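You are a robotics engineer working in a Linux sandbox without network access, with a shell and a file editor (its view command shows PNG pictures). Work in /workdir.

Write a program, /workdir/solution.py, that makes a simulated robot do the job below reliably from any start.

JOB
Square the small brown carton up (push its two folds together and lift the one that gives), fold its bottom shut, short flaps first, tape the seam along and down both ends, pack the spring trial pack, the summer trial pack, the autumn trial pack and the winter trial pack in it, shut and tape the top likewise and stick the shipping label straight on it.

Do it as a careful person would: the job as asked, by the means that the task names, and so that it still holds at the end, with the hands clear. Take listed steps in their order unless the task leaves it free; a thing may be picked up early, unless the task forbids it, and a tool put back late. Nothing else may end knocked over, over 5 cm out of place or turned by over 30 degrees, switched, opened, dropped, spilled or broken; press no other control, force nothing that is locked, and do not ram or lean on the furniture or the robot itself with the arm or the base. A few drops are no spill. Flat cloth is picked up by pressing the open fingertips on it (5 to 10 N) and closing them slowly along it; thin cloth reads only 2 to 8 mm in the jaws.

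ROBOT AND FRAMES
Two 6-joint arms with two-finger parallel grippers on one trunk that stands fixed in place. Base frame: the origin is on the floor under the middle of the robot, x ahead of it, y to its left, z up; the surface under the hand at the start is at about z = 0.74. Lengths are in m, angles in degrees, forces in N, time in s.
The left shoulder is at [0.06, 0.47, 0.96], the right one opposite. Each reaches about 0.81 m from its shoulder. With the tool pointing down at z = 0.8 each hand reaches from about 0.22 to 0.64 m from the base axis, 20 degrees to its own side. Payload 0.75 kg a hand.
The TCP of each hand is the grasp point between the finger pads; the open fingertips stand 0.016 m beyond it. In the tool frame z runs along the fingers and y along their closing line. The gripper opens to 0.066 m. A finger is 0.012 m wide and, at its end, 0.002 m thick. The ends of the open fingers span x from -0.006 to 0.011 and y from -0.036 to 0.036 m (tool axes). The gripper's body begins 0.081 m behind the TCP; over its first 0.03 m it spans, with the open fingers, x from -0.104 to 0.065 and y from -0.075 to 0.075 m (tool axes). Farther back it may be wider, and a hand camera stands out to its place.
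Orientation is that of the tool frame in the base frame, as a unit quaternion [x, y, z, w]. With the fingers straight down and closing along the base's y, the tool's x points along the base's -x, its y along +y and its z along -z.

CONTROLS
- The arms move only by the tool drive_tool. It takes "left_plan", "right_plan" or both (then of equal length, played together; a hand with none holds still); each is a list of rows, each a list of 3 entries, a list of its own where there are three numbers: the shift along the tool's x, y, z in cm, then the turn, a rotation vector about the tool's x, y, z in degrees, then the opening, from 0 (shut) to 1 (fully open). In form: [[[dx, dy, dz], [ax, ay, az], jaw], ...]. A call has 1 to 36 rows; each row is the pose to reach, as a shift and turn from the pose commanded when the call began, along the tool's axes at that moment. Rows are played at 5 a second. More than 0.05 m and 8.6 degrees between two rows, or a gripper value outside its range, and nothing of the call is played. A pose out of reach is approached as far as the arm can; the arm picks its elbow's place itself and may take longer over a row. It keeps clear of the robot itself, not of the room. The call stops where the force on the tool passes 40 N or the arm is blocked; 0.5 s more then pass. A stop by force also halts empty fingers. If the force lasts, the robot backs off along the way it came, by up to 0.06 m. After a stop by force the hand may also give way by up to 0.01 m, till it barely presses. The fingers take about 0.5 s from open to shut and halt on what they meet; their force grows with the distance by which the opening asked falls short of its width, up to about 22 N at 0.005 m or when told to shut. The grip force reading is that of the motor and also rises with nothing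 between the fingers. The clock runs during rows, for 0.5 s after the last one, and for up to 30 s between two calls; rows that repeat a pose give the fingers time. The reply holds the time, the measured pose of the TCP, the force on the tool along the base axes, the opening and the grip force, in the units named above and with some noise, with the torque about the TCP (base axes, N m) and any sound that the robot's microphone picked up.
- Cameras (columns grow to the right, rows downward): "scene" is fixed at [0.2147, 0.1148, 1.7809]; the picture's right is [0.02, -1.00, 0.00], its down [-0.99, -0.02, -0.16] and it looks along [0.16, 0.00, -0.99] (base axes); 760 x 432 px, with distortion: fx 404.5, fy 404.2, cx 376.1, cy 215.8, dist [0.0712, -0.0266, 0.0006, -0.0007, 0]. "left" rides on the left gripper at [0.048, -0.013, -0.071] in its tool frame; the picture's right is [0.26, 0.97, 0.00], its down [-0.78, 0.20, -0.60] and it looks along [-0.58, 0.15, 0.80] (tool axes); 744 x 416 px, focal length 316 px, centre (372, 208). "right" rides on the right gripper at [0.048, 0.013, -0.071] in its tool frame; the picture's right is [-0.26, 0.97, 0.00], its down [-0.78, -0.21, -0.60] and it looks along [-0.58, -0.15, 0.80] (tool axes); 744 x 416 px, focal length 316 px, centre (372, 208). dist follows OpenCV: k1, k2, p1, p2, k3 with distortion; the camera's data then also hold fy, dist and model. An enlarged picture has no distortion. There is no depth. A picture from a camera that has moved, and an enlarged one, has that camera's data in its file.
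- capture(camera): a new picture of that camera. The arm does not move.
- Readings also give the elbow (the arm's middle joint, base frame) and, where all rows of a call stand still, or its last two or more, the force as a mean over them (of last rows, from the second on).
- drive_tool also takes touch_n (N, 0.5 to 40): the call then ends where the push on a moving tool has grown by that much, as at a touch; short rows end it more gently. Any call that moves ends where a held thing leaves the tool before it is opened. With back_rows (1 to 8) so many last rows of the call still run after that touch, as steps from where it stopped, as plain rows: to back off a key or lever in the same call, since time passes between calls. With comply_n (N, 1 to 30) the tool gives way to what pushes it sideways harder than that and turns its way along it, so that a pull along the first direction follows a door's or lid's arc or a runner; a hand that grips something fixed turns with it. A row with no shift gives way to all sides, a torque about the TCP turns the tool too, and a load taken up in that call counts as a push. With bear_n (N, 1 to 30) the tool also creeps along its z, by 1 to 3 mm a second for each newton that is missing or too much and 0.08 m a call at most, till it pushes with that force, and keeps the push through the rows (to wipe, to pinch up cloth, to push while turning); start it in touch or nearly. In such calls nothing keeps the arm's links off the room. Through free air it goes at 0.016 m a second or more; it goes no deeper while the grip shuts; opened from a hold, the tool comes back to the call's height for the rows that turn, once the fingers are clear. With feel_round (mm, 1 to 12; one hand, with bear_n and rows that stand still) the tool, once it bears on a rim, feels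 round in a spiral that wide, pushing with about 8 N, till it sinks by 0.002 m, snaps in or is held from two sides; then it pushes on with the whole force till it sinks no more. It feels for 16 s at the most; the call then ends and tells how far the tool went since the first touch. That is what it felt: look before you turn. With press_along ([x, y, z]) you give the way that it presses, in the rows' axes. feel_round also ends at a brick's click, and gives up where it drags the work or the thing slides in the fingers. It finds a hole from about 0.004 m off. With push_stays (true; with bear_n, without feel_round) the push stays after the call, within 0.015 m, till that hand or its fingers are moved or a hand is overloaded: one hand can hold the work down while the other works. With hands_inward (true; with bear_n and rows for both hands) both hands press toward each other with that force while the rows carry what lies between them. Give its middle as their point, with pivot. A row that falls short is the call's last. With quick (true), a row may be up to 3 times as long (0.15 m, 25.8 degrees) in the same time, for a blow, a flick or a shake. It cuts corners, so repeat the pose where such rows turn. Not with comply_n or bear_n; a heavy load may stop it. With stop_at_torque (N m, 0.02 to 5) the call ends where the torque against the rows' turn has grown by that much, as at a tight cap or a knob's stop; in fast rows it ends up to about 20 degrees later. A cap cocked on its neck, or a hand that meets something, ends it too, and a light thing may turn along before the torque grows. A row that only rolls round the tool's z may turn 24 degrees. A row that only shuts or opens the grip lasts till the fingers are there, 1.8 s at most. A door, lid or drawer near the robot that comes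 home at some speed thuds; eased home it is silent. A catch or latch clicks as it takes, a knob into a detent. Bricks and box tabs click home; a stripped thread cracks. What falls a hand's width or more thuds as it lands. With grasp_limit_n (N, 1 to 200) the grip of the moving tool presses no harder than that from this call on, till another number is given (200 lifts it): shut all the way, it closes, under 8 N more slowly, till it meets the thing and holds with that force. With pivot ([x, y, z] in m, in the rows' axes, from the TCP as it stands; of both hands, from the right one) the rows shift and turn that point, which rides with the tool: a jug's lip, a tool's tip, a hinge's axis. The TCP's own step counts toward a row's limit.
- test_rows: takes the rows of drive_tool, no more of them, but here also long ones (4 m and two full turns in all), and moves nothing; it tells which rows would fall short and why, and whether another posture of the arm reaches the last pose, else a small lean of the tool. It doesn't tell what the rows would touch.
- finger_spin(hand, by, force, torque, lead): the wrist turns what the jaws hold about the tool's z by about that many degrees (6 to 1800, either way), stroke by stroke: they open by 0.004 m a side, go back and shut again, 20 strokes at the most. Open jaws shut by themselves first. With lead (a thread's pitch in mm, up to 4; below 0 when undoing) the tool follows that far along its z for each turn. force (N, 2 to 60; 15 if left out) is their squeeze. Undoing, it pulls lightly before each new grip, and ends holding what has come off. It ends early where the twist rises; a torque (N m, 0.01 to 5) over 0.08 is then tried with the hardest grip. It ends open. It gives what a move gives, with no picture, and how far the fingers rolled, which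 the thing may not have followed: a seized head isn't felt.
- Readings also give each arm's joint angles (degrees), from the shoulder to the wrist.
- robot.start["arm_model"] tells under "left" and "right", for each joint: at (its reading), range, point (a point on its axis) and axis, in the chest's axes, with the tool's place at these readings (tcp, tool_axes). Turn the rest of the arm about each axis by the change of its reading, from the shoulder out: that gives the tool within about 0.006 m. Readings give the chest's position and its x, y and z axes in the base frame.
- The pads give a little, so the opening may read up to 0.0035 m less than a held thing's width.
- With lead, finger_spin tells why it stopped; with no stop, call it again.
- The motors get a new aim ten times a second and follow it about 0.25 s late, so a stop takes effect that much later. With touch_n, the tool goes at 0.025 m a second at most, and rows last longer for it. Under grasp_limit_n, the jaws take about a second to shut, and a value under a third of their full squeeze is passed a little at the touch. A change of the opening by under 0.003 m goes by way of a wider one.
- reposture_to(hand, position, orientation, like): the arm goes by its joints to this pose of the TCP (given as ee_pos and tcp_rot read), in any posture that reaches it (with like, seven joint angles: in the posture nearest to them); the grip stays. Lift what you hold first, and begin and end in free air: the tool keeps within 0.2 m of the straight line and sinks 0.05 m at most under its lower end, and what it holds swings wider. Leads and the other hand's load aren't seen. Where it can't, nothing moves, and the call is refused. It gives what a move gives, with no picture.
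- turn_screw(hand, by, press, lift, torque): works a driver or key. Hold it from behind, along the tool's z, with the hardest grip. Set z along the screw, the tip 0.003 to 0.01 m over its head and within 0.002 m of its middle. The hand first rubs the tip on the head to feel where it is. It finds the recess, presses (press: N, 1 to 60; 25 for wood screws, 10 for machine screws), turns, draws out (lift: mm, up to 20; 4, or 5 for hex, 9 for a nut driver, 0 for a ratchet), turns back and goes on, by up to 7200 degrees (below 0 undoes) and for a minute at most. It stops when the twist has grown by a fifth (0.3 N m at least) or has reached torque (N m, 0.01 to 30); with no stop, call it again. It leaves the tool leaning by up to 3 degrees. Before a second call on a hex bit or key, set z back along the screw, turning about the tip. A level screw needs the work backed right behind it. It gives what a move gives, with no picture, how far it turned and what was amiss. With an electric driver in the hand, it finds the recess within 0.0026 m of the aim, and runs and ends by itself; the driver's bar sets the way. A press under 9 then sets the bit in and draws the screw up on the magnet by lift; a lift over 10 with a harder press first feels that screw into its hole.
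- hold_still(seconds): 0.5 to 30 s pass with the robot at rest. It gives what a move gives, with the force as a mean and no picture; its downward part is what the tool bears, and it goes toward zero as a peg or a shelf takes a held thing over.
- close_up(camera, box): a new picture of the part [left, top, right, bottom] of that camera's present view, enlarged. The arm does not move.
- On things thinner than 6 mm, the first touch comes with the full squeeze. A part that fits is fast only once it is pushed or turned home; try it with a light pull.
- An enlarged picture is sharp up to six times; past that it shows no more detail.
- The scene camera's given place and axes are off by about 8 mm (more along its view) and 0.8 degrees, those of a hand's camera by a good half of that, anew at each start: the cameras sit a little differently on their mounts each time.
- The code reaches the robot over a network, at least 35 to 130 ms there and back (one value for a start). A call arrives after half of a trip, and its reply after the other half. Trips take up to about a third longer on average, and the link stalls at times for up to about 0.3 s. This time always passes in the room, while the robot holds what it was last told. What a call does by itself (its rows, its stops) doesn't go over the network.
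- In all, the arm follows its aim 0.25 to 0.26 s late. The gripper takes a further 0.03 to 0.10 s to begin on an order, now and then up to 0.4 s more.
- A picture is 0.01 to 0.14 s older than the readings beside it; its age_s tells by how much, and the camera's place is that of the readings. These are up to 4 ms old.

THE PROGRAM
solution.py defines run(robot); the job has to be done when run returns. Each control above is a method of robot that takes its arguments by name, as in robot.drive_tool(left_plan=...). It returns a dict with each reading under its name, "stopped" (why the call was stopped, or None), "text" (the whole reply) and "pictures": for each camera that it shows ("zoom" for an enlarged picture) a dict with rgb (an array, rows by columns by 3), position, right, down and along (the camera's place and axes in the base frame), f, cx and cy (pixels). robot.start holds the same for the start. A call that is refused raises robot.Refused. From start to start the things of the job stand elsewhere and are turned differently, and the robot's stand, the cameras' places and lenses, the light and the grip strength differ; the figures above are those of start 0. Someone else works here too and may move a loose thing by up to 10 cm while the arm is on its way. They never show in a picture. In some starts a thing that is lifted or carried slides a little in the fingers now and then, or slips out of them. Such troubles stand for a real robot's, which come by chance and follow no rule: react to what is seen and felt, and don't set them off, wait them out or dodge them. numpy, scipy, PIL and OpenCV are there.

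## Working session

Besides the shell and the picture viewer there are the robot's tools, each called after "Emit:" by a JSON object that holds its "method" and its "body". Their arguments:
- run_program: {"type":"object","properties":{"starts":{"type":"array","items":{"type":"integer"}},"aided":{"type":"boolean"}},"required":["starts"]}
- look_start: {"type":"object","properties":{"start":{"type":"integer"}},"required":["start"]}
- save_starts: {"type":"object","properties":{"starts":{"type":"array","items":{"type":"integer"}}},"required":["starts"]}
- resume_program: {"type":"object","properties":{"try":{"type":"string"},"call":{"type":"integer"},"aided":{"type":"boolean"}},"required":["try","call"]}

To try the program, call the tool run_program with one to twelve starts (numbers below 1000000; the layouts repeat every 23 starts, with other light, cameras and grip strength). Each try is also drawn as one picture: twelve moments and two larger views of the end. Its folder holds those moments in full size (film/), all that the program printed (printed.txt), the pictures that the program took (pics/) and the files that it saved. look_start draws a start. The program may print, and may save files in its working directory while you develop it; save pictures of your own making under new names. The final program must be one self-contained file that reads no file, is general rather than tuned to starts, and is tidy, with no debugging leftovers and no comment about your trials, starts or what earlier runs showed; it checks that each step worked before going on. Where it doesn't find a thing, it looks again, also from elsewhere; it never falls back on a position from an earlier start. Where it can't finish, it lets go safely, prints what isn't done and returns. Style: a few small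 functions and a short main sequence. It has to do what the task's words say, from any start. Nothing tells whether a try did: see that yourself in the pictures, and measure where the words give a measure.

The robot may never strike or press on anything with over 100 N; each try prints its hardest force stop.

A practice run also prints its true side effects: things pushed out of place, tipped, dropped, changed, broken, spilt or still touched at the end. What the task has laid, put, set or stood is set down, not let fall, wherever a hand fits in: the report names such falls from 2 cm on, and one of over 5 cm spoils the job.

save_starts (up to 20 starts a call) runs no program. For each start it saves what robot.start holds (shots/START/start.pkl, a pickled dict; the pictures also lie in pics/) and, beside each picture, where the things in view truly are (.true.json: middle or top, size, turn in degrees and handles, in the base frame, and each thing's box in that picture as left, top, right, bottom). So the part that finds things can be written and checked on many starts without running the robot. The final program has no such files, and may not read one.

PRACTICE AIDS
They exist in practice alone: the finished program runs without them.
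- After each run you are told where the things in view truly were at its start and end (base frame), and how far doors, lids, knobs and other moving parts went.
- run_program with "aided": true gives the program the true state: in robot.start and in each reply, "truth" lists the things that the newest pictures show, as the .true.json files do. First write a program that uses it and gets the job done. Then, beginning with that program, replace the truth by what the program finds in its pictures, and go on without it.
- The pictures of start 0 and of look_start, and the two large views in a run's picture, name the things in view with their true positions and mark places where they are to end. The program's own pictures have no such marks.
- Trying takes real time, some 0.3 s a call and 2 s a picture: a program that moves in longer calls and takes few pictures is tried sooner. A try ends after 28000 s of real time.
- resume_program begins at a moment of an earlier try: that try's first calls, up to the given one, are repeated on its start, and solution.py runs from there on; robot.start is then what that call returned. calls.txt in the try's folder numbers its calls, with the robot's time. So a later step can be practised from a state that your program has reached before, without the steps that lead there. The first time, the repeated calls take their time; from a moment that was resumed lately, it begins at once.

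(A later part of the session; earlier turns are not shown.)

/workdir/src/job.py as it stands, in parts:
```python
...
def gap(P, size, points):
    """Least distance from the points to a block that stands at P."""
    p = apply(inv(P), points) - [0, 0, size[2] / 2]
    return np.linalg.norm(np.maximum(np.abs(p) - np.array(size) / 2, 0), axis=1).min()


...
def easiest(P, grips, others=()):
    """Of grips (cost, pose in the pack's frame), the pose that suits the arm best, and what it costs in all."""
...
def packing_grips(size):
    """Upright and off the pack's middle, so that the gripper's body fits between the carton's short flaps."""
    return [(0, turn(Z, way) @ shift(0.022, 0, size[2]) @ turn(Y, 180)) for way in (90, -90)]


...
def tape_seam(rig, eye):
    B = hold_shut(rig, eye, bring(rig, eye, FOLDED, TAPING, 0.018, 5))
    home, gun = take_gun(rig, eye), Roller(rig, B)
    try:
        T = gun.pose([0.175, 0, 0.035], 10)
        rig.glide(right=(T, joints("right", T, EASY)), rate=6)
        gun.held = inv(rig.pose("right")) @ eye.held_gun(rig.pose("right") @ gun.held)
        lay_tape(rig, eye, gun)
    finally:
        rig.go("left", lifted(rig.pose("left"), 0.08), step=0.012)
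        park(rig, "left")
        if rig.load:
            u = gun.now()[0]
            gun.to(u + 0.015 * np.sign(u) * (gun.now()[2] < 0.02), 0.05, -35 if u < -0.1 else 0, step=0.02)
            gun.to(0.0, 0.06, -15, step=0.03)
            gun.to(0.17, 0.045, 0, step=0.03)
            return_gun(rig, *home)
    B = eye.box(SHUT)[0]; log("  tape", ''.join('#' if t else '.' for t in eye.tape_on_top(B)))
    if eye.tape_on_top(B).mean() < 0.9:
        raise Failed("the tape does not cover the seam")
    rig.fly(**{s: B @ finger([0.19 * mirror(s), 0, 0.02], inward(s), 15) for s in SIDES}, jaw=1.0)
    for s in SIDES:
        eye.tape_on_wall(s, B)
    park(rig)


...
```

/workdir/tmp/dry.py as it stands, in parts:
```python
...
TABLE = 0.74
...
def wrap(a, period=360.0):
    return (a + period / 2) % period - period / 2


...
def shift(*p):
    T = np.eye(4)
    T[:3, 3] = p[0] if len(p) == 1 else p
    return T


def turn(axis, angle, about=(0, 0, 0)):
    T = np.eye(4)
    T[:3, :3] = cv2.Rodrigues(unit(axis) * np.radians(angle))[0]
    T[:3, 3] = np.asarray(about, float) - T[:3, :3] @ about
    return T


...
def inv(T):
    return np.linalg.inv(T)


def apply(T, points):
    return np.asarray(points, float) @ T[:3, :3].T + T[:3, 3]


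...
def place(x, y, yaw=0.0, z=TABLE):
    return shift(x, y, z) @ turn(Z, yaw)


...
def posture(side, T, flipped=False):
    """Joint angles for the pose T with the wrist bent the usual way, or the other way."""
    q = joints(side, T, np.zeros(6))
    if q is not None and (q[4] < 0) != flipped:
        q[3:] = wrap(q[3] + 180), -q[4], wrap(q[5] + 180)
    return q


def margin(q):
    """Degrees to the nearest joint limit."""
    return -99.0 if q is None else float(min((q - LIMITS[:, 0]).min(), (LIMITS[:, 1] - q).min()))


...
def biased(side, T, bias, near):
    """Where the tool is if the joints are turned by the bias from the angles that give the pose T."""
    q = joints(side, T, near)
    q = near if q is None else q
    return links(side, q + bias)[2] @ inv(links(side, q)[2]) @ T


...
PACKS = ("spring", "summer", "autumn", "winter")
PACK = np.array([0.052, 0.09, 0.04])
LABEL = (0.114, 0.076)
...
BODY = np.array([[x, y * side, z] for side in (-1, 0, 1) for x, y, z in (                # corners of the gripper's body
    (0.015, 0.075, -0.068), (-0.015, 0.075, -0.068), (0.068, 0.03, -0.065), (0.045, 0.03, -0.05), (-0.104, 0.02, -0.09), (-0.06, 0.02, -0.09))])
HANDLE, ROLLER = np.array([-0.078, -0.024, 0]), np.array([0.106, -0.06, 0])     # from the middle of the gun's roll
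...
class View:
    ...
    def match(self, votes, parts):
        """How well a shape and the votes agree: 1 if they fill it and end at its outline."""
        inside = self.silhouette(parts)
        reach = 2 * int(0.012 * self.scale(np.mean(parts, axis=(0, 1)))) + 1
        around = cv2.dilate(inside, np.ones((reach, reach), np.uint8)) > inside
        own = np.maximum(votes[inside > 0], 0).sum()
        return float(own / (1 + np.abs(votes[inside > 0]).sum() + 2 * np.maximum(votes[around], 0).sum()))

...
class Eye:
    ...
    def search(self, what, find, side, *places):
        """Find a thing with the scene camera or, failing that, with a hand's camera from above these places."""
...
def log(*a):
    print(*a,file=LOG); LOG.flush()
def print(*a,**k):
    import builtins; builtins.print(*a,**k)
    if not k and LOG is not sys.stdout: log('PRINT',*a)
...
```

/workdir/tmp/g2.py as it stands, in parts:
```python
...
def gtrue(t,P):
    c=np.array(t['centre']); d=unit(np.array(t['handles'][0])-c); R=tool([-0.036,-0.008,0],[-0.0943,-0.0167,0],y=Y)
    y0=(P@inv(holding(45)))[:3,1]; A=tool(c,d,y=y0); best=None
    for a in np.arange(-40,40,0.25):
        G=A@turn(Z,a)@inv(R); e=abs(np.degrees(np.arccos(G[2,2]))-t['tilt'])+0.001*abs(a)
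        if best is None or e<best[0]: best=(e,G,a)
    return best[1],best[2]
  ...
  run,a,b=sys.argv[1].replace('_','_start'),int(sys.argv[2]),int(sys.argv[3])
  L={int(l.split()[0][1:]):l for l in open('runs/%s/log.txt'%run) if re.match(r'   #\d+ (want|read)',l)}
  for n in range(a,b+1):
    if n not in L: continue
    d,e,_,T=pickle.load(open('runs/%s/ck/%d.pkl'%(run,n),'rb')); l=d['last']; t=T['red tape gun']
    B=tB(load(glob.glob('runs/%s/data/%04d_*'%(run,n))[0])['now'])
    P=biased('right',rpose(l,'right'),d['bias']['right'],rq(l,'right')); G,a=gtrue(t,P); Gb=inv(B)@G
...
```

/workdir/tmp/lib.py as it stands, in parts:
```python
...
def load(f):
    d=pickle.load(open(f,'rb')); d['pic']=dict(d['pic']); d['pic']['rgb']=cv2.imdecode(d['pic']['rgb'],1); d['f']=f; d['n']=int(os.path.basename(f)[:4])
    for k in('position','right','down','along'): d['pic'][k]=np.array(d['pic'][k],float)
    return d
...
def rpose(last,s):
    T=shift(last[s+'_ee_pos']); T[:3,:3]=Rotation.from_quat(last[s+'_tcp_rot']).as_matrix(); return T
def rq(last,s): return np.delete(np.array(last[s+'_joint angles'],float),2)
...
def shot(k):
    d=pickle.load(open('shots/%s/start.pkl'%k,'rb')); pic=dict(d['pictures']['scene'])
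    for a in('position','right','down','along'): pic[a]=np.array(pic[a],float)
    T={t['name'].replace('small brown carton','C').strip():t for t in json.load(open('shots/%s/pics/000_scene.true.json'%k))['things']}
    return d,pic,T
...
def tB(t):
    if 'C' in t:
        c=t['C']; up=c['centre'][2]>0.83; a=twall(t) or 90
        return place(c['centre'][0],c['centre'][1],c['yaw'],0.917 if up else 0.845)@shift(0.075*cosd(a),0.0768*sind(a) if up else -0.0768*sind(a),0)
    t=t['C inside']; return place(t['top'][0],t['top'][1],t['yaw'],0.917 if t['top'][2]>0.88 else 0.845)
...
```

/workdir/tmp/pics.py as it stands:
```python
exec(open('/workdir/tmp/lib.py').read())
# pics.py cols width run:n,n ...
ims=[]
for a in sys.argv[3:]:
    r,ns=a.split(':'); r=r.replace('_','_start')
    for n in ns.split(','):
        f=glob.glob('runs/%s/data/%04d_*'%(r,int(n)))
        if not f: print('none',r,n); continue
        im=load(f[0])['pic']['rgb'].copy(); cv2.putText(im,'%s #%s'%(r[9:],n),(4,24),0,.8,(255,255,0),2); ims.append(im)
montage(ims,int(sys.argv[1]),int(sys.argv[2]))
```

```bash
cd /workdir; cat > tmp/g3.py <<'EOF'
__name__='x'
exec(open('/workdir/tmp/g2.py').read())
for run in sys.argv[1:]:
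  run=run.replace('_','_start'); rows=[]; last=None
  for l in open('runs/%s/log.txt'%run):
    if 'held_gun' in l: print(run[4:],l.strip()[:100])
    m=re.match(r'   #(\d+) (want \[ *(-?\d+) +(-?\d+) +(-?\d+)|read)',l)
    if not m: 
        continue
    n=int(m.group(1))
    try: d,e,_,T=pickle.load(open('runs/%s/ck/%d.pkl'%(run,n),'rb'))
    except: continue
    la=d['last']; t=T['red tape gun']; B=tB(load(glob.glob('runs/%s/data/%04d_*'%(run,n))[0])['now'])
    P=biased('right',rpose(la,'right'),d['bias']['right'],rq(la,'right')); G,a=gtrue(t,P); Gb=inv(B)@G; r=1000*apply(Gb,ROLLER); ax=np.degrees(Gb[[0,2],2])
    kind='free' if m.group(3) is None else 'top' if m.group(5)=='14' else 'R' if m.group(3)=='125' else 'L'
    F=[int(x) for x in re.search(r'F \[([^\]]*)\]',l).group(1).split()]
    if kind!=last:
        if last not in (None,'free'): print('  %-3s'%last,' '.join(rows))
        rows=[]
    last=kind; s='*' if 'RIP' in l else ''
    if kind=='top': rows.append('%d/%d/%d%s'%(round(r[1]),round(ax[1]),F[2],s))
    elif kind!='free': rows.append('%d:%d/%d/%d%s'%(round(r[2]),round(r[1]),round(ax[0]),abs(F[0]),s))
EOF
python3 tmp/g3.py 096_230 096_231 096_233 096_236 096_239 096_246 096_252
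```

```text
start230 held_gun #259 moved [1. 9. 4.] [-0.  -2.1  2.7] err [ 11.  -3. -14.] m0.91 0.4s
  R   -59:-4/5/15* -56:-5/10/9 -44:-2/8/8 -30:-6/10/8* -23:-5/10/9 -16:-7/12/9* -5:-4/10/8 34:7/6/4* 39:-1/8/1
  top -8/5/-2 -5/5/-2 -2/5/4* 1/4/7 -1/4/8* -1/4/7 -2/4/8* -3/4/6 -5/4/6* -4/4/5 -8/4/4 -8/4/5 -8/4/4* -9/4/4 -10/4/3* -9/4/5 -9/4/3* -10/4/3* -8/4/4 -9/4/4* -10/4/3
  L   -26:-7/-5/14* -26:-6/-7/12 -25:-8/-7/13 -25:-7/-8/13 -28:-8/-8/12 -31:-7/-9/11 -37:-7/-9/9 -45:-8/-9/6* -54:-8/-9/7
start230 held_gun #589 moved [ 0.  2. -2.] [0.  0.3 0.6] err [  5.  -3. -10.] m0.88 0.7s
  R   -68:0/1/13* -62:-11/10/10* -46:-13/14/8* -35:-11/14/8* -26:-11/14/8 -18:-9/14/8* -8:-10/14/9 4:-6/11/7* 33:4/5/1
  top -14/5/-1 -5/4/4* -1/4/3 1/4/7* -1/4/8 -3/4/6* -4/4/6 -5/4/5* -5/4/8 -6/4/6* -7/4/3 -6/4/4* -6/4/4* -2/3/6 -2/3/5* -6/4/6 -7/4/5* -7/4/4 -6/4/4* -6/4/5 -7/4/4*
  L   -21:0/-3/11* -23:1/-2/12 -22:1/-4/15 -31:-5/-7/15 -32:-6/-8/13 -35:-5/-9/10 -41:-6/-8/8* -53:-5/-9/8 -64:-4/-8/9*
start231 held_gun #266 moved [ 1.  6. -0.] [0.  2.3 1.9] err [1. 2. 3.] m0.84 0.4s
  R   -73:0/3/15 -68:-3/6/9 -55:1/6/9 -42:-3/8/8* -36:-3/8/8* -27:-6/10/8 -21:-6/10/8 -11:-1/8/8* -6:-6/10/8
  top 6/2/11* 3/3/8 2/3/7* 4/3/7* 4/3/8 5/3/6* 6/3/6 6/3/7* 6/3/7* 6/3/6 4/3/6 3/3/4 3/3/2* 4/3/1 5/3/2* 6/3/1 7/3/2* 5/3/3 6/3/2* 5/3/2* 5/3/2
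  L   -26:15/-3/12* -24:15/-3/11 -22:13/-3/13 -24:11/-3/14 -29:8/-3/11 -33:9/-3/10 -37:12/-3/7 -45:11/-4/7* -56:11/-4/6
start231 held_gun #602 moved [ -1.   4. -22.] [0.1 8.5 1.3] err [ 2. -1.  5.] m0.86 0.5s
  R   -81:-7/3/16* -74:-5/6/10 -59:-9/10/10* -46:0/5/10* -39:-7/10/9* -30:-6/10/10 -22:-6/10/10 -19:-6/10/10* -13:-7/11/11
  top -6/4/11 -6/4/7 -4/4/7* -4/4/7* -4/4/6 -4/4/6* -4/4/6 -4/4/6* -3/4/6 -4/4/6* -8/5/4 -9/5/4* -8/5/3* -3/4/3 -1/4/3* -2/4/4 -6/5/2* -7/5/4 -6/5/4* -5/5/2* -6/5/4
  L   -28:0/-2/13* -26:-1/-2/12 -27:0/-2/11 -26:0/-2/13 -32:-1/-2/17 -34:-1/-2/13 -40:1/-3/9 -52:0/-2/10* -62:0/-2/11*
start233 held_gun #279 moved [0. 1. 2.] [0.  1.8 0.4] err [ 0. -2.  8.] m0.85 0.4s
  R   -80:0/4/11 -74:10/0/10 -60:-2/8/9 -50:9/3/10* -43:4/6/8 -32:1/8/8* -26:6/5/8 -19:6/5/9 -12:6/5/9*
  top 17/-1/12 13/0/9* 13/0/7* 9/1/7 11/1/5* 13/1/2* 15/1/0 15/1/2 16/1/1 16/1/2 14/1/2* 14/1/1* 14/1/1 15/1/2 14/1/2 15/1/1 15/1/1 16/1/1 15/1/2 17/1/2 17/1/2
  L   -24:25/-2/14 -22:25/-2/13 -20:25/-2/13 -21:25/-2/13 -27:25/-3/15 -30:23/-4/13 -35:24/-3/9 -41:23/-3/8 -48:24/-3/6
start233 held_gun #469 moved [0. 2. 4.] [0.  0.9 0.5] err [-0. -1.  7.] m0.85 0.8s
  R   -77:4/0/15 -72:0/7/8 -59:-10/12/9 -48:-4/8/9* -39:-9/11/9 -31:-8/11/9* -23:1/6/8 -17:-3/8/8* -12:0/6/8
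  top 6/2/10* 6/2/8 2/3/6* 4/3/6 5/3/4* 4/3/6* 5/3/5 7/3/5* 7/3/4 8/3/4* 6/3/6 5/3/4* 5/3/2 4/3/1* 6/3/1 6/3/1* 6/3/-1* 6/3/0 7/3/0* 7/3/1 6/3/0*
  L   -24:13/-2/14* -24:14/-2/11 -24:13/-2/13 -24:11/-2/13 -27:11/-3/12 -33:13/-2/9 -38:13/-2/8 -48:13/-2/8* -58:14/-3/8
start233 held_gun #783 moved [0. 2. 6.] [0.  1.2 0.6] err [3. 1. 7.] m0.82 0.5s
  R   -85:1/0/13* -77:-8/8/9 -61:-10/10/8* -49:-8/10/8* -41:-7/10/8* -33:-7/10/8 -27:-8/11/7 -18:-12/14/7* -13:-8/11/8
  top 7/2/12* 6/2/9 1/3/8* 2/3/7* 1/3/6 2/3/5* 4/3/5 4/3/5* 6/3/6 6/3/4* 6/3/4 2/4/4* 2/4/5 3/4/5* 3/4/4* 7/3/6 7/3/4* 8/3/6 8/3/6* 8/3/5 6/3/6*
  L   -32:9/-6/14* -30:11/-6/12 -28:10/-6/14 -30:9/-7/15 -38:5/-9/14 -41:5/-9/13 -44:5/-9/10* -51:4/-9/7 -65:6/-9/6*
start236 held_gun #286 moved [ -0.  10. -22.] [0.2 7.8 3. ] err [ 5. -3. -3.] m0.87 0.5s
  R   -65:3/0/15 -59:1/4/8 -49:6/3/10* -39:7/3/10* -32:8/3/9 -23:5/4/10 -16:9/3/10* -12:8/3/10 -3:8/3/11
  top 6/3/7 6/3/7 8/3/8* 9/3/5* 10/3/6 9/3/5* 9/3/5 10/3/4* 9/3/3 9/3/0* 5/3/2 5/3/0* 6/3/1 7/3/0* 6/3/-1* 7/3/-2 8/3/-1* 9/3/-1 9/3/-1* 8/3/-1 8/3/-1*
  L   -27:11/-3/17* -25:11/-2/17 -25:12/-4/14 -25:12/-4/15 -30:11/-4/16 -39:14/-4/13 -47:13/-4/15* -52:12/-4/13 -55:12/-4/12
start236 held_gun #595 moved [ -1.   5. -19.] [0.1 7.8 1.6] err [4. 2. 4.] m0.86 0.5s
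  R   -79:-1/-1/14* -72:-11/8/9 -57:-6/8/10* -45:-5/8/9* -38:-4/8/10* -30:-7/10/9 -24:-2/8/9 -15:1/6/10* -9:-3/8/9
  top -5/4/10* -5/4/7 -3/4/7* -4/4/7* -4/4/8 -5/4/6* -5/4/4 -10/5/3* -7/5/4 -5/5/4* -6/5/2 -7/5/2* -5/5/2 -5/5/3* -4/5/4* -3/5/3 -3/5/2* -4/5/3 -6/5/2* -4/5/3 -4/5/2*
  L   -26:1/-4/19* -27:2/-4/16 -26:2/-4/19 -27:2/-4/19 -33:1/-4/17 -40:1/-4/15 -43:0/-4/11* -49:1/-4/8 -60:0/-4/10*
start239 held_gun #281 moved [ -8.   0. -34.] [ 0.  16.7  0. ] err [ 3. -1.  5.] m0.72 0.5s
  R   -71:0/3/17 -61:4/5/9 -49:9/3/6* -41:3/8/5 -34:7/6/3* -30:7/6/4 -22:3/8/3 -16:4/7/3* -9:3/8/4
  top 6/9/11 0/10/8 1/10/7* 2/10/8* 2/10/7 2/10/6* 3/10/4 3/10/2* 3/10/0 2/10/-1* -2/11/-4 -2/11/-4 0/11/-4 0/11/-4 0/11/-4 0/11/-5 -1/11/-2 -2/11/-2* -3/11/-3* -2/11/-4 -2/11/-3*
start239 held_gun #413 moved [ -7.  -0. -31.] [-0.  15.7 -0. ] err [2. 3. 5.] m0.71 0.4s
  R   -69:-10/7/16 -62:-3/5/10 -48:-5/9/8* -40:-4/9/6 -34:-4/9/6* -28:-1/7/6 -21:-4/8/5 -14:-2/7/5* -4:-2/7/4
  top -1/9/10 -2/9/7 -5/10/6* -5/10/7* -6/10/5 -4/10/4* -4/10/2 -4/10/2* -4/10/2 -5/10/0* -5/10/-2 -6/10/-2* -4/10/-3 -3/10/-2* -4/10/-3* -4/10/-2 -3/10/-3* -2/10/-2 -1/10/-4* -2/10/-3 -1/10/-5
start239 held_gun #541 moved [ -4.   1. -20.] [ 0.  12.5  0.3] err [3. 9. 1.] m0.70 0.7s
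  R   -67:-2/4/13 -60:-20/17/9 -44:-18/15/7 -34:-16/15/6 -25:-21/18/6 -19:-25/20/6 -11:-22/19/4 -2:-25/20/4 33:-15/13/4
  top -26/18/7 -26/18/5 -27/19/6 -30/20/5 -32/21/5 -36/21/5 -37/22/3 -44/24/4 -43/24/2 -46/25/4
start246 held_gun #256 moved [-0.  4. -2.] [0.1 5.5 1.4] err [ 4.  6. -2.] m0.72 0.5s
  R   -67:-8/8/13 -64:-11/11/8 -48:-13/12/7 -38:-12/12/7 -28:-18/14/7 -21:-17/13/7 -13:-16/14/7 -5:-16/14/6 10:-19/13/7
  top -9/10/8* -8/10/8 -6/10/6* -7/10/6* -7/10/7 -6/10/6* -5/10/6 -7/10/5* -7/10/7 -6/10/3* -8/10/2 -8/10/1* -7/10/-1* -8/10/0 -5/10/0* -6/10/0 -7/10/1* -6/10/1 -6/10/1* -6/10/1 -6/10/1*
  L   -28:-17/-20/14* -24:-17/-21/9 -19:-20/-21/8 -18:-20/-21/13 -22:-29/-23/13 -23:-30/-23/10 -30:-29/-23/5 -29:-31/-24/10 -48:-35/-24/8
start252 held_gun #257 moved [ 1.  6. 11.] [-0.  -2.8  1.9] err [ 7. -2. -2.] m0.82 0.5s
  R   -70:10/-2/15 -66:0/6/9 -53:-5/8/9 -40:-7/10/9* -33:2/6/8* -23:-5/11/9 -14:-4/11/8* -10:-8/13/9 -4:-6/11/9
  top 1/2/7* 1/2/6 2/2/6* 2/2/6 4/2/6* 2/2/7 4/2/6* 4/2/6 4/2/5* 5/2/6 1/2/5 2/2/4 1/2/5* 1/2/3 -1/2/2* -2/2/1* 2/2/-1 2/2/-2* 2/2/1 3/2/0* -3/3/-1
  L   -31:6/-1/12* -27:4/-2/8 -27:3/-2/11 -27:3/-2/12 -30:2/-2/11 -37:3/-2/11 -39:3/-2/8* -49:4/-4/7 -61:4/-4/7
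```

```bash
cd /workdir; for k in 242 252 246; do echo "=== $k"; awk '/^== 11/,/^== 15/' runs/096_start$k/log.txt | cut -c1-200 | grep -v "box #"; done
```

```text
=== 242
=== 252
== 11 packing the spring pack call 430 t 678.0
  pack #434 spring 0.387 0.302 144  err (10 -1 -0.4) tilt 0 m0.93 1.2s
  stays 0.97 [ 0.0022 -0.0015  0.7259]
  inside spring 0.002464
  in_carton #452 spring True at [ 0.062  0.002 -0.078] tilt 0 m0.93 0.2s
== 12 packing the summer pack call 452 t 715.3
  pack #456 summer 0.469 0.420 89 [0.04  0.09  0.052] err (9 -1 -0.6) tilt 0 m0.84 2.5s
  stays 0.69 [ 0.0023  0.0046 -4.7863]
PRINT pack: the summer pack is not between the fingers
  pack #473 summer 0.470 0.419 90  err (10 -2 -0.3) tilt 0 m0.89 2.2s
  stays 0.95 [ 0.0025  0.0006 -0.3502]
  inside summer 0.002116
  in_carton #490 summer True at [-0.051  0.011 -0.078] tilt 0 m0.89 0.2s
== 13 packing the autumn pack call 490 t 777.2
  pack #497 autumn 0.487 0.305 175  err (11 0 -0.3) tilt 0 m0.84 3.2s
  stays 0.94 [-0.0001  0.0023  0.0744]
  #504 drive_tool: stopped in row 1 (left hand): the force on the tool passed its limit at 42 N (the readings | 
PRINT pack: stopped in row 1 (left hand): the force on the tool passed its limit at 42 N (the readings are from after the stop); the commanded pose is now the measured one
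  pack #517 autumn 0.488 0.306 175  err (12 1 -0.1) tilt 0 m0.83 3.7s
  stays 0.89 [ 0.001  -0.0002  0.6251]
  #524 drive_tool: stopped in row 1 (left hand): the force on the tool passed its limit at 40 N (the readings | 
PRINT pack: stopped in row 1 (left hand): the force on the tool passed its limit at 40 N (the readings are from after the stop); the commanded pose is now the measured one
  pack #537 autumn 0.484 0.304 175  err (8 -1 0.1) tilt 0 m0.84 3.5s
  stays 0.94 [-0.0026  0.0007  1.2297]
  #545 drive_tool: stopped in row 4 (left hand): the force on the tool passed its limit at 45 N (the readings | 
PRINT pack: a finger has come down on the autumn pack
GAVE UP packing the autumn pack a finger has come down on the autumn pack
=== 246
== 11 packing the spring pack call 427 t 682.8
  pack #431 spring 0.430 0.417 87  err (-0 -1 -1.9) tilt 0 m0.94 0.8s
  stays 0.98 [-0.0041  0.0066  2.1116]
  inside spring 0.0
  inside spring 0.00292
  in_carton #452 spring True at [ 0.055  0.007 -0.078] tilt 0 m0.94 0.6s
== 12 packing the summer pack call 452 t 728.5
  pack #456 summer 0.488 0.307 125  err (-1 -2 1.2) tilt 0 m0.78 2.4s
  stays 0.94 [-0.004   0.0039 -1.084 ]
  inside summer 0.002356
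  in_carton #473 summer True at [-0.057  0.009 -0.078] tilt 0 m0.78 0.2s
== 13 packing the autumn pack call 473 t 765.9
  pack #477 autumn 0.312 0.419 89  err (0 0 -0.7) tilt 0 m0.91 1.1s
  stays 0.96 [-0.0052  0.0062  1.3514]
  #487 drive_tool: stopped in row 10 (left hand): the held thing left the tool; the commanded pose is now the | heard: thud
PRINT pack: the autumn pack has slipped out of the fingers
  inside autumn 0.0
  inside autumn 0.0
  in_carton #497 autumn False at [-0.348  0.015 -0.079] tilt 90 m0.91 0.6s
  pack #501 autumn 0.349 0.391 90  err (-0 10 -1.8) tilt 90 m0.91 0.8s
  stays 0.8 [-0.0175  0.0012  5.0916]
PRINT pack: the autumn pack is not between the fingers
  pack #518 autumn 0.348 0.398 92  err (-0 10 4.3) tilt 90 m0.94 1.0s
  stays 0.8 [-0.0177  0.0016  6.4562]
PRINT pack: the autumn pack is not between the fingers
GAVE UP packing the autumn pack the autumn pack is not between the fingers
```

```bash
cd /workdir; echo 242; awk '/^== 1 /,/^== 5/' runs/096_start242/log.txt | cut -c1-200; for k in 233 234 236; do echo "=== $k"; grep -B4 -A3 -E "not between|pack is out of reach" runs/096_start$k/log.txt | cut -c1-200; done
```

```text
242
== 1 making room call 51 t 141.4
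  pack #53 spring 0.342 0.341 54  err (6 -0 -0.0) tilt 0 m0.95 0.7s
== 2 making room call 54 t 141.4
  pack #56 summer 0.374 0.178 4  err (6 -1 -0.8) tilt 0 m0.92 0.7s
  stays 0.87 [-0.0007  0.0043 -0.0263]
== 3 making room call 71 t 173.6
  pack #73 autumn 0.474 0.372 123  err (7 -0 0.1) tilt 0 m0.91 0.7s
== 4 making room call 74 t 173.6
  pack #76 winter 0.474 0.217 176  err (6 -2 -0.3) tilt 0 m0.82 1.5s
  stays 0.72 [ 0.0007 -0.004  -0.9202]
PRINT set aside: a finger has come down on the winter pack
  pack #93 winter 0.474 0.217 175  err (6 -2 -1.0) tilt 0 m0.82 1.4s
  stays 0.67 [ 0.001  -0.0029 -0.5323]
PRINT set aside: a finger has come down on the winter pack
  pack #108 winter 0.474 0.217 175  err (6 -2 -1.0) tilt 0 m0.82 1.3s
  stays 0.67 [ 0.0002 -0.0033  0.6445]
PRINT set aside: a finger has come down on the winter pack
GAVE UP making room a finger has come down on the winter pack
=== 233
  bias right [ 0.1 -0.1  0.1  0.7 -0.3 -0.9]
== 1 making room call 51 t 130.0
  pack #53 spring 0.443 0.110 167  err (-1 2 -0.3) tilt 0 m0.93 0.8s
  stays 0.95 [0.0023 0.0009 0.1647]
PRINT set aside: the spring pack is not between the fingers
  pack #69 spring 0.463 0.195 166  err (-2 3 -0.6) tilt 0 m0.93 0.7s
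  stays 0.95 [-0.0035  0.0017  0.1351]
== 2 making room call 89 t 189.1
=== 234
  pack #56 summer 0.359 0.267 3  err (-3 4 0.0) tilt 0 m0.90 0.7s
== 3 making room call 57 t 137.0
  pack #59 autumn 0.470 0.207 2  err (-2 4 -0.1) tilt 0 m0.91 0.7s
  stays 0.88 [-0.0005 -0.0051 -0.3742]
PRINT set aside: the autumn pack is not between the fingers
  pack #77 autumn 0.464 0.109 -0  err (-2 4 -0.2) tilt 0 m0.90 0.7s
  stays 0.9 [-0.0003 -0.0017 -0.2299]
== 4 making room call 94 t 200.9
=== 236
== 2 making room call 84 t 172.5
  pack #86 summer 0.410 0.338 14  err (2 2 0.5) tilt 0 m0.92 0.7s
== 3 making room call 87 t 172.5
  pack #89 autumn 0.641 0.081 27  err (3 -0 0.0) tilt 0 m0.89 1.5s
PRINT set aside: the autumn pack is out of reach
  pack #98 autumn 0.641 0.081 27  err (3 0 0.3) tilt 0 m0.89 1.6s
  stays 0.95 [-0.0002 -0.0044  0.7773]
== 4 making room call 116 t 226.1
```

```bash
cd /workdir; ls runs/096_start242/data | sed -n 25,60p | tr '\n' ' '; ls runs/096_start252/data | grep -E "^04[5-9]|^05" | tr '\n' ' '; ls runs/096_start246/data | grep -E "^049|^05"| tr '\n' ' '; python3 - <<'EOF'
import subprocess,glob
def n(run,pat,after): return min(int(f.split('/')[-1][:4]) for f in glob.glob('/workdir/runs/096_start%s/data/*%s*'%(run,pat)) if int(f.split('/')[-1][:4])>=after)
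a=['096_242:76,%d'%n(242,'pack_stays',76),'096_252:497,%d,456'%n(252,'pack_stays',497),'096_246:501,%d'%n(246,'pack_stays',501),'096_236:89']
subprocess.run(['python3','tmp/pics.py','2','700']+a,cwd='/workdir')
EOF
```

```text
0052_pack_scene.pkl 0053_pack_zoom.pkl 0054_obstacles_scene.pkl 0055_pack_scene.pkl 0056_pack_zoom.pkl 0057_obstacles_scene.pkl 0060_pack_stays_left.pkl 0072_pack_scene.pkl 0073_pack_zoom.pkl 0074_obstacles_scene.pkl 0075_pack_scene.pkl 0076_pack_zoom.pkl 0077_obstacles_scene.pkl 0080_pack_stays_left.pkl 0092_pack_scene.pkl 0093_pack_zoom.pkl 0094_obstacles_scene.pkl 0097_pack_stays_left.pkl 0107_pack_scene.pkl 0108_pack_zoom.pkl 0109_obstacles_scene.pkl 0112_pack_stays_left.pkl 0452_in_carton_zoom.pkl 0453_box_zoom.pkl 0454_obstacles_scene.pkl 0455_pack_scene.pkl 0456_pack_zoom.pkl 0459_pack_stays_left.pkl 0470_box_zoom.pkl 0471_obstacles_scene.pkl 0472_pack_scene.pkl 0473_pack_zoom.pkl 0476_pack_stays_left.pkl 0490_in_carton_zoom.pkl 0491_box_zoom.pkl 0492_obstacles_scene.pkl 0493_pack_scene.pkl 0494_pack_zoom.pkl 0496_pack_left.pkl 0500_pack_stays_left.pkl 0511_box_zoom.pkl 0512_obstacles_scene.pkl 0513_pack_scene.pkl 0514_pack_zoom.pkl 0516_pack_left.pkl 0520_pack_stays_left.pkl 0531_box_zoom.pkl 0532_obstacles_scene.pkl 0533_pack_scene.pkl 0534_pack_zoom.pkl 0536_pack_left.pkl 0540_pack_stays_left.pkl 0494_in_carton_zoom.pkl 0496_in_carton_left.pkl 0498_box_zoom.pkl 0499_obstacles_scene.pkl 0500_pack_scene.pkl 0501_pack_zoom.pkl 0504_pack_stays_left.pkl 0515_box_zoom.pkl 0516_obstacles_scene.pkl 0517_pack_scene.pkl 0518_pack_zoom.pkl 0521_pack_stays_left.pkl none 096_start252 497
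```

View /workdir/tmp/a.png

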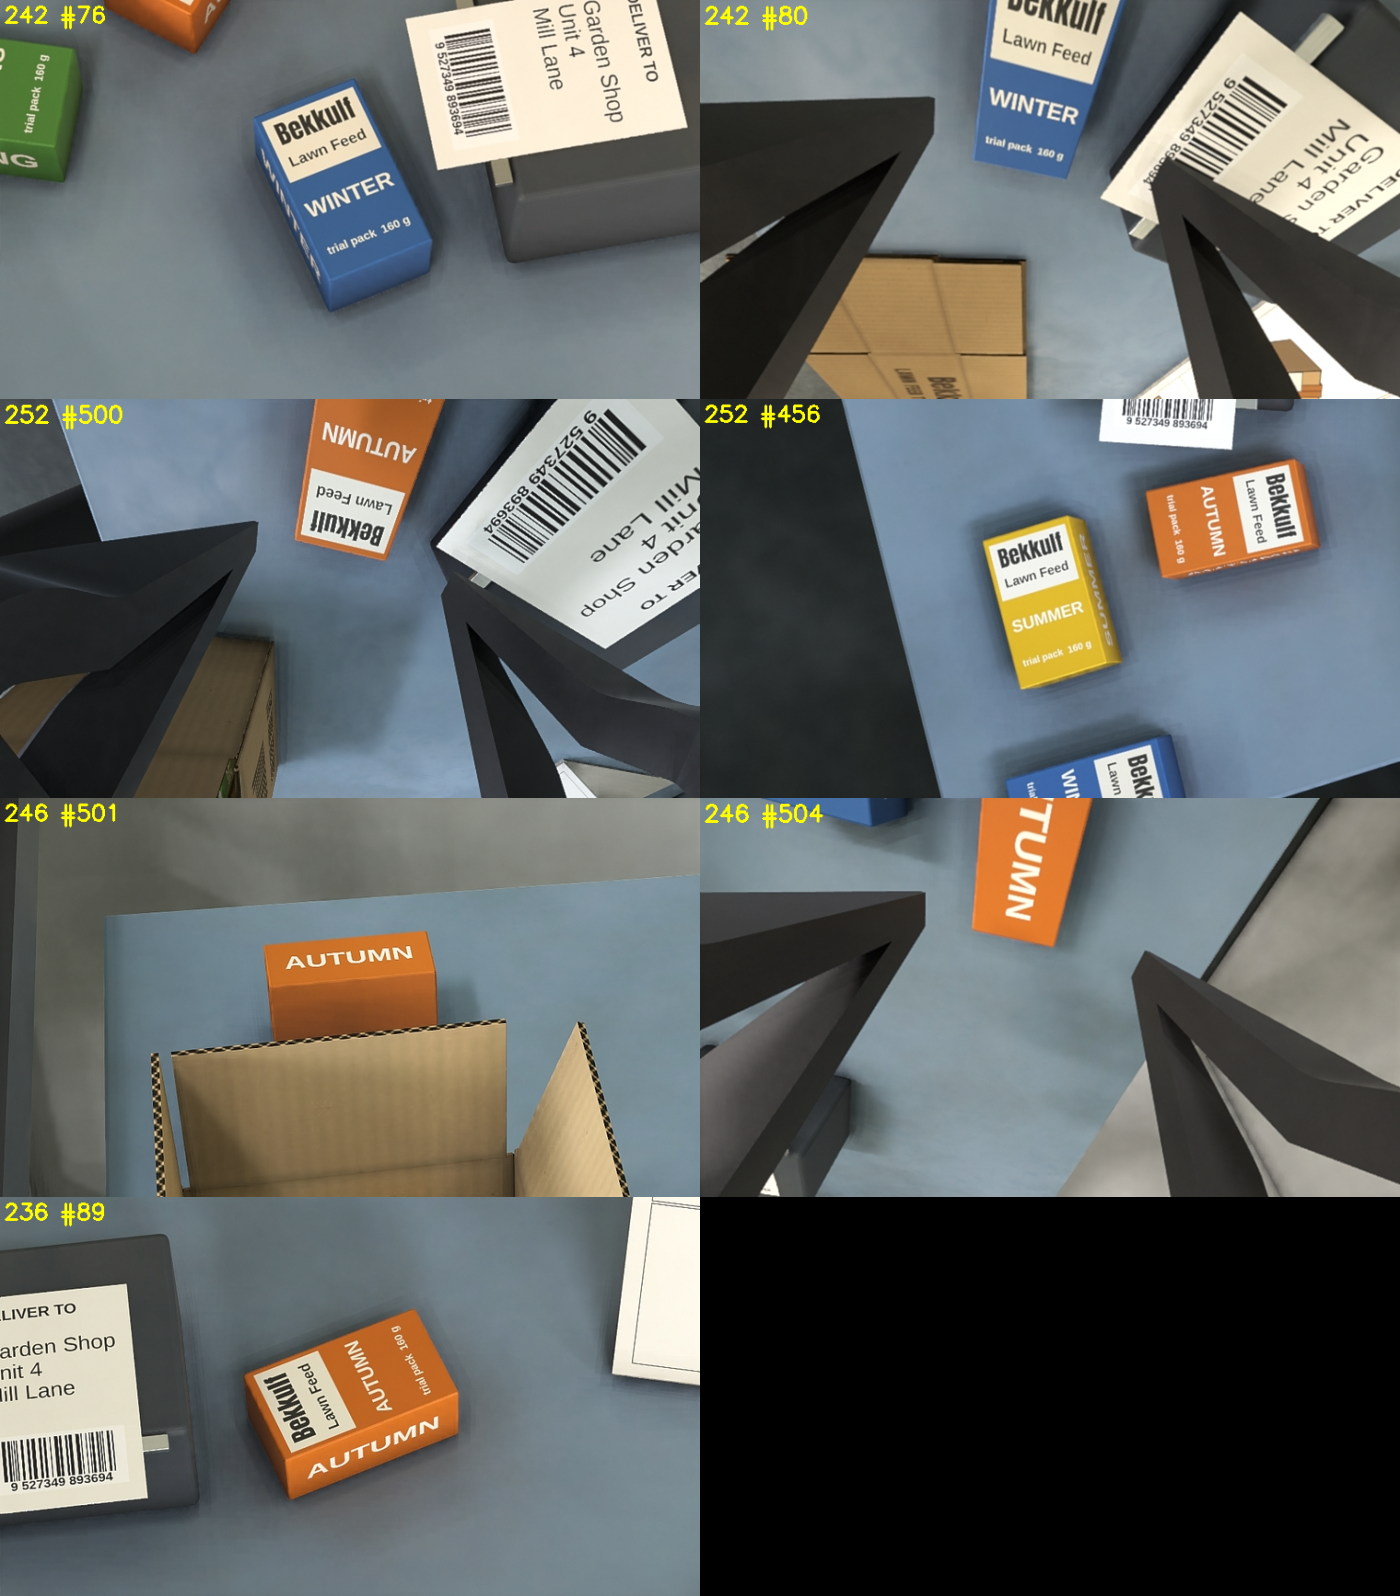

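```bash
cd /workdir; cp -r src tmp/src_096; cat > tmp/p5.py <<'EOF'
exec(open('/workdir/tmp/lib.py').read())
OPENF=np.array([[x,s*(0.034+0.44*(0.0145-z)),z] for s in (1,-1) for z in (0.0145,-0.005,-0.02,-0.035,-0.05) for x in (-0.012,0.014)])
def strain(T, others=()):
    q, body = posture("left", T), apply(T, BODY)
    room = min([body[:, 2].min() - TABLE] + [gap(P, size, np.vstack([body,apply(T,OPENF)])) for P, size in others])
    strain.room=room
    if margin(q) < 2 or room < 0.004:
        return np.inf
    return max(0, 45 - q[2]) + max(0, 25 - margin(q)) + max(0, 20 - q[4]) + 0.03 * abs(q[5]) + max(0, 30 - 1500 * room)
def any_grips(size):
    return [(0.4 * abs(lean) + 1.5 * abs(tilt) + 300 * abs(off),
             turn(Z, way) @ shift(off, 0, size[2] - 0.004) @ turn(X, tilt) @ turn(Y, 180 - lean))
            for way in (90, -90) for lean in range(-49, 50, 7) for tilt in (0, -6, 6, -11, 11, -16, 16,-22,22) for off in (0, -0.022, 0.022)]
for k in range(23):
    d,pic,T=shot(k); l=T['shipping label']; L=place(*l['centre'][:2],wrap(l['yaw']+90,180))
    f=[t for n,t in T.items() if 'feeder' in n or 'dispenser' in n][0]
    if k==0: print(f,l); print(apply(inv(L),f['centre']))
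    obs={n:(place(*T[n+' trial pack']['centre'][:2],T[n+' trial pack']['yaw']),PACK) for n in PACKS}
    lab=[(L,np.array([*LABEL,0.075])),(L@shift(0.029,0,0),np.array([0.115,0.125,0.075]))]
    out=[]
    for n in PACKS:
        others=[v for m,v in obs.items() if m!=n]+lab; P=obs[n][0]
        g,c=easiest(P,any_grips(PACK),others); g2,c2=easiest(P,packing_grips(PACK),others)
        if g is not None: strain(P@g,others)
        out.append('%.2f,%.2f any %3.0f r%2.0f t%2.0f pk %3.0f'%(*P[:2,3],c,1000*strain.room,0 if g is None else abs(np.degrees(np.arcsin(g[2,1]))),c2))
    print('%2d'%k,' | '.join(out))
EOF
python3 tmp/p5.py
```

```text
{'name': 'label feeder', 'centre': [0.622, 0.229, 0.777], 'size': [0.12, 0.118, 0.075], 'yaw': -95.0, 'tilt': 0, 'foot_top_z': [0.74, 0.815], 'box': [308, 95, 362, 150]} {'name': 'shipping label', 'centre': [0.596, 0.231, 0.815], 'size': [0.076, 0.114, 0.0], 'yaw': -95.0, 'tilt': 0, 'foot_top_z': [0.814, 0.816], 'box': [315, 106, 351, 153]}
[0.0261 0.0003 0.037 ]
 0 0.42,0.21 any   1 r53 t 0 pk   1 | 0.29,0.16 any   1 r44 t 0 pk   1 | 0.31,0.32 any   3 r66 t 0 pk   2 | 0.53,0.35 any   0 r25 t 0 pk   3
 1 0.39,0.31 any   1 r26 t 0 pk   9 | 0.41,0.16 any   3 r34 t 0 pk   3 | 0.49,0.29 any  10 r20 t 0 pk   3 | 0.53,0.17 any   8 r28 t 0 pk   8
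 2 0.43,0.15 any   2 r51 t 0 pk   2 | 0.27,0.16 any   2 r55 t 0 pk   1 | 0.44,0.35 any   2 r40 t 0 pk   2 | 0.58,0.11 any  39 r21 t 6 pk inf
 3 0.44,0.11 any   5 r26 t 0 pk   4 | 0.33,0.23 any   0 r86 t 0 pk   0 | 0.42,0.39 any   1 r59 t 0 pk   1 | 0.56,0.07 any  25 r21 t 0 pk infTraceback (most recent call last):
  File "/workdir/tmp/p5.py", line 16, in <module>
    f=[t for n,t in T.items() if 'feeder' in n or 'dispenser' in n][0]
      ~~~~~~~~~~~~~~~~~~~~~~~~~~~~~~~~~~~~~~~~~~~~~~~~~~~~~~~~~~~~~^^^
IndexError: list index out of range
```

```bash
cd /workdir; sed -i "/f=\[t for n,t/d; /if k==0: print/d; s/L@shift(0.029,0,0),np.array(\[0.115,0.125,0.075\])/L@shift(0.026,0,0),np.array([0.12,0.118,0.075])/" tmp/p5.py; sed -i "s/for k in range(23):/for k in sorted({k%23:k for k in SHOTS[::-1] if all(n in shot(k)[2] for n in ['shipping label']+[p+' trial pack' for p in PACKS])}.values()):/" tmp/p5.py; python3 tmp/p5.py | tail -20
```

```text
 3 0.44,0.11 any   5 r26 t 0 pk   4 | 0.33,0.23 any   0 r86 t 0 pk   0 | 0.42,0.39 any   1 r58 t 0 pk   1 | 0.56,0.07 any  25 r21 t 0 pk inf
 4 0.39,0.39 any   1 r49 t 0 pk   1 | 0.36,0.26 any   2 r37 t 0 pk   1 | 0.47,0.20 any   3 r19 t 0 pk   2 | 0.36,0.13 any   0 r45 t 0 pk   0
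 5 0.30,0.26 any   0 r60 t 0 pk   0 | 0.34,0.14 any   0 r42 t 0 pk   0 | 0.48,0.30 any   2 r67 t 0 pk   2 | 0.48,0.16 any   1 r42 t 0 pk   5
 6 0.43,0.17 any   1 r36 t 0 pk   1 | 0.41,0.34 any   2 r86 t 0 pk   2 | 0.64,0.08 any  94 r 6 t16 pk inf | 0.31,0.12 any   3 r59 t 0 pk   3
 7 0.31,0.35 any   2 r47 t 0 pk   2 | 0.33,0.20 any   6 r17 t 0 pk   4 | 0.45,0.32 any   0 r51 t 0 pk   0 | 0.43,0.15 any   0 r22 t 0 pk   0
 8 0.45,0.33 any   9 r29 t 0 pk   3 | 0.34,0.37 any   3 r45 t 0 pk   2 | 0.43,0.16 any   0 r66 t 0 pk   0 | 0.58,0.17 any  25 r34 t 0 pk inf
 9 0.32,0.33 any   1 r52 t 0 pk   1 | 0.32,0.20 any   1 r26 t 0 pk   1 | 0.45,0.36 any   2 r48 t 0 pk   2 | 0.44,0.15 any   1 r55 t 0 pk   1
10 0.25,0.26 any   2 r65 t 0 pk   2 | 0.39,0.41 any   1 r86 t 0 pk   1 | 0.41,0.23 any   2 r21 t 0 pk   3 | 0.31,0.11 any   0 r55 t 0 pk   0
11 0.31,0.36 any   0 r86 t 0 pk   0 | 0.29,0.19 any   1 r85 t 0 pk   1 | 0.44,0.34 any   2 r37 t 0 pk   2 | 0.44,0.14 any   2 r47 t 0 pk   2
12 0.34,0.34 any   0 r44 t 0 pk   0 | 0.37,0.18 any   1 r27 t 0 pk   1 | 0.47,0.37 any   1 r56 t 0 pk   1 | 0.47,0.22 any  63 r 5 t22 pk inf
13 0.49,0.40 any   0 r77 t 0 pk   0 | 0.33,0.20 any   1 r38 t 0 pk   1 | 0.31,0.33 any   2 r62 t 0 pk   2 | 0.47,0.22 any   1 r20 t 0 pk  11
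14 0.41,0.29 any   1 r65 t 0 pk   1 | 0.40,0.13 any   2 r62 t 0 pk   2 | 0.55,0.33 any   2 r62 t 0 pk   2 | 0.55,0.19 any   7 r37 t 0 pk  24
15 0.28,0.34 any   2 r86 t 0 pk   2 | 0.34,0.15 any   2 r32 t 0 pk   2 | 0.48,0.33 any   1 r69 t 0 pk   1 | 0.46,0.16 any   3 r47 t 0 pk   3
16 0.30,0.17 any   1 r66 t 0 pk   1 | 0.49,0.31 any   2 r39 t 0 pk   2 | 0.51,0.17 any   7 r33 t 0 pk   7 | 0.32,0.29 any   1 r31 t 0 pk   1
17 0.49,0.37 any   2 r46 t 0 pk   2 | 0.39,0.10 any   1 r55 t 0 pk   1 | 0.33,0.26 any   2 r86 t 0 pk   2 | 0.50,0.12 any  11 r36 t 0 pk  11
18 0.38,0.42 any   0 r26 t 0 pk   0 | 0.46,0.21 any   1 r37 t 0 pk   1 | 0.32,0.14 any   0 r59 t 0 pk   0 | 0.38,0.31 any   0 r28 t 0 pk   0
19 0.41,0.26 any   1 r43 t 0 pk   1 | 0.38,0.13 any   1 r22 t 0 pk   1 | 0.53,0.28 any   1 r42 t 0 pk   3 | 0.49,0.14 any   8 r40 t 0 pk   8
20 0.30,0.27 any   1 r21 t 0 pk   4 | 0.38,0.19 any  11 r13 t 0 pk   7 | 0.43,0.27 any  21 r 7 t 0 pk  15 | 0.44,0.35 any  18 r 8 t 0 pk  13
21 0.39,0.38 any   1 r35 t 0 pk   4 | 0.33,0.22 any   4 r18 t 0 pk   3 | 0.42,0.26 any  13 r12 t 0 pk  12 | 0.44,0.14 any   2 r40 t 0 pk   2
22 0.38,0.30 any   2 r29 t 0 pk   3 | 0.45,0.15 any   2 r61 t 0 pk   2 | 0.48,0.30 any  72 r 4 t16 pk inf | 0.62,0.15 any  52 r29 t16 pk inf
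```

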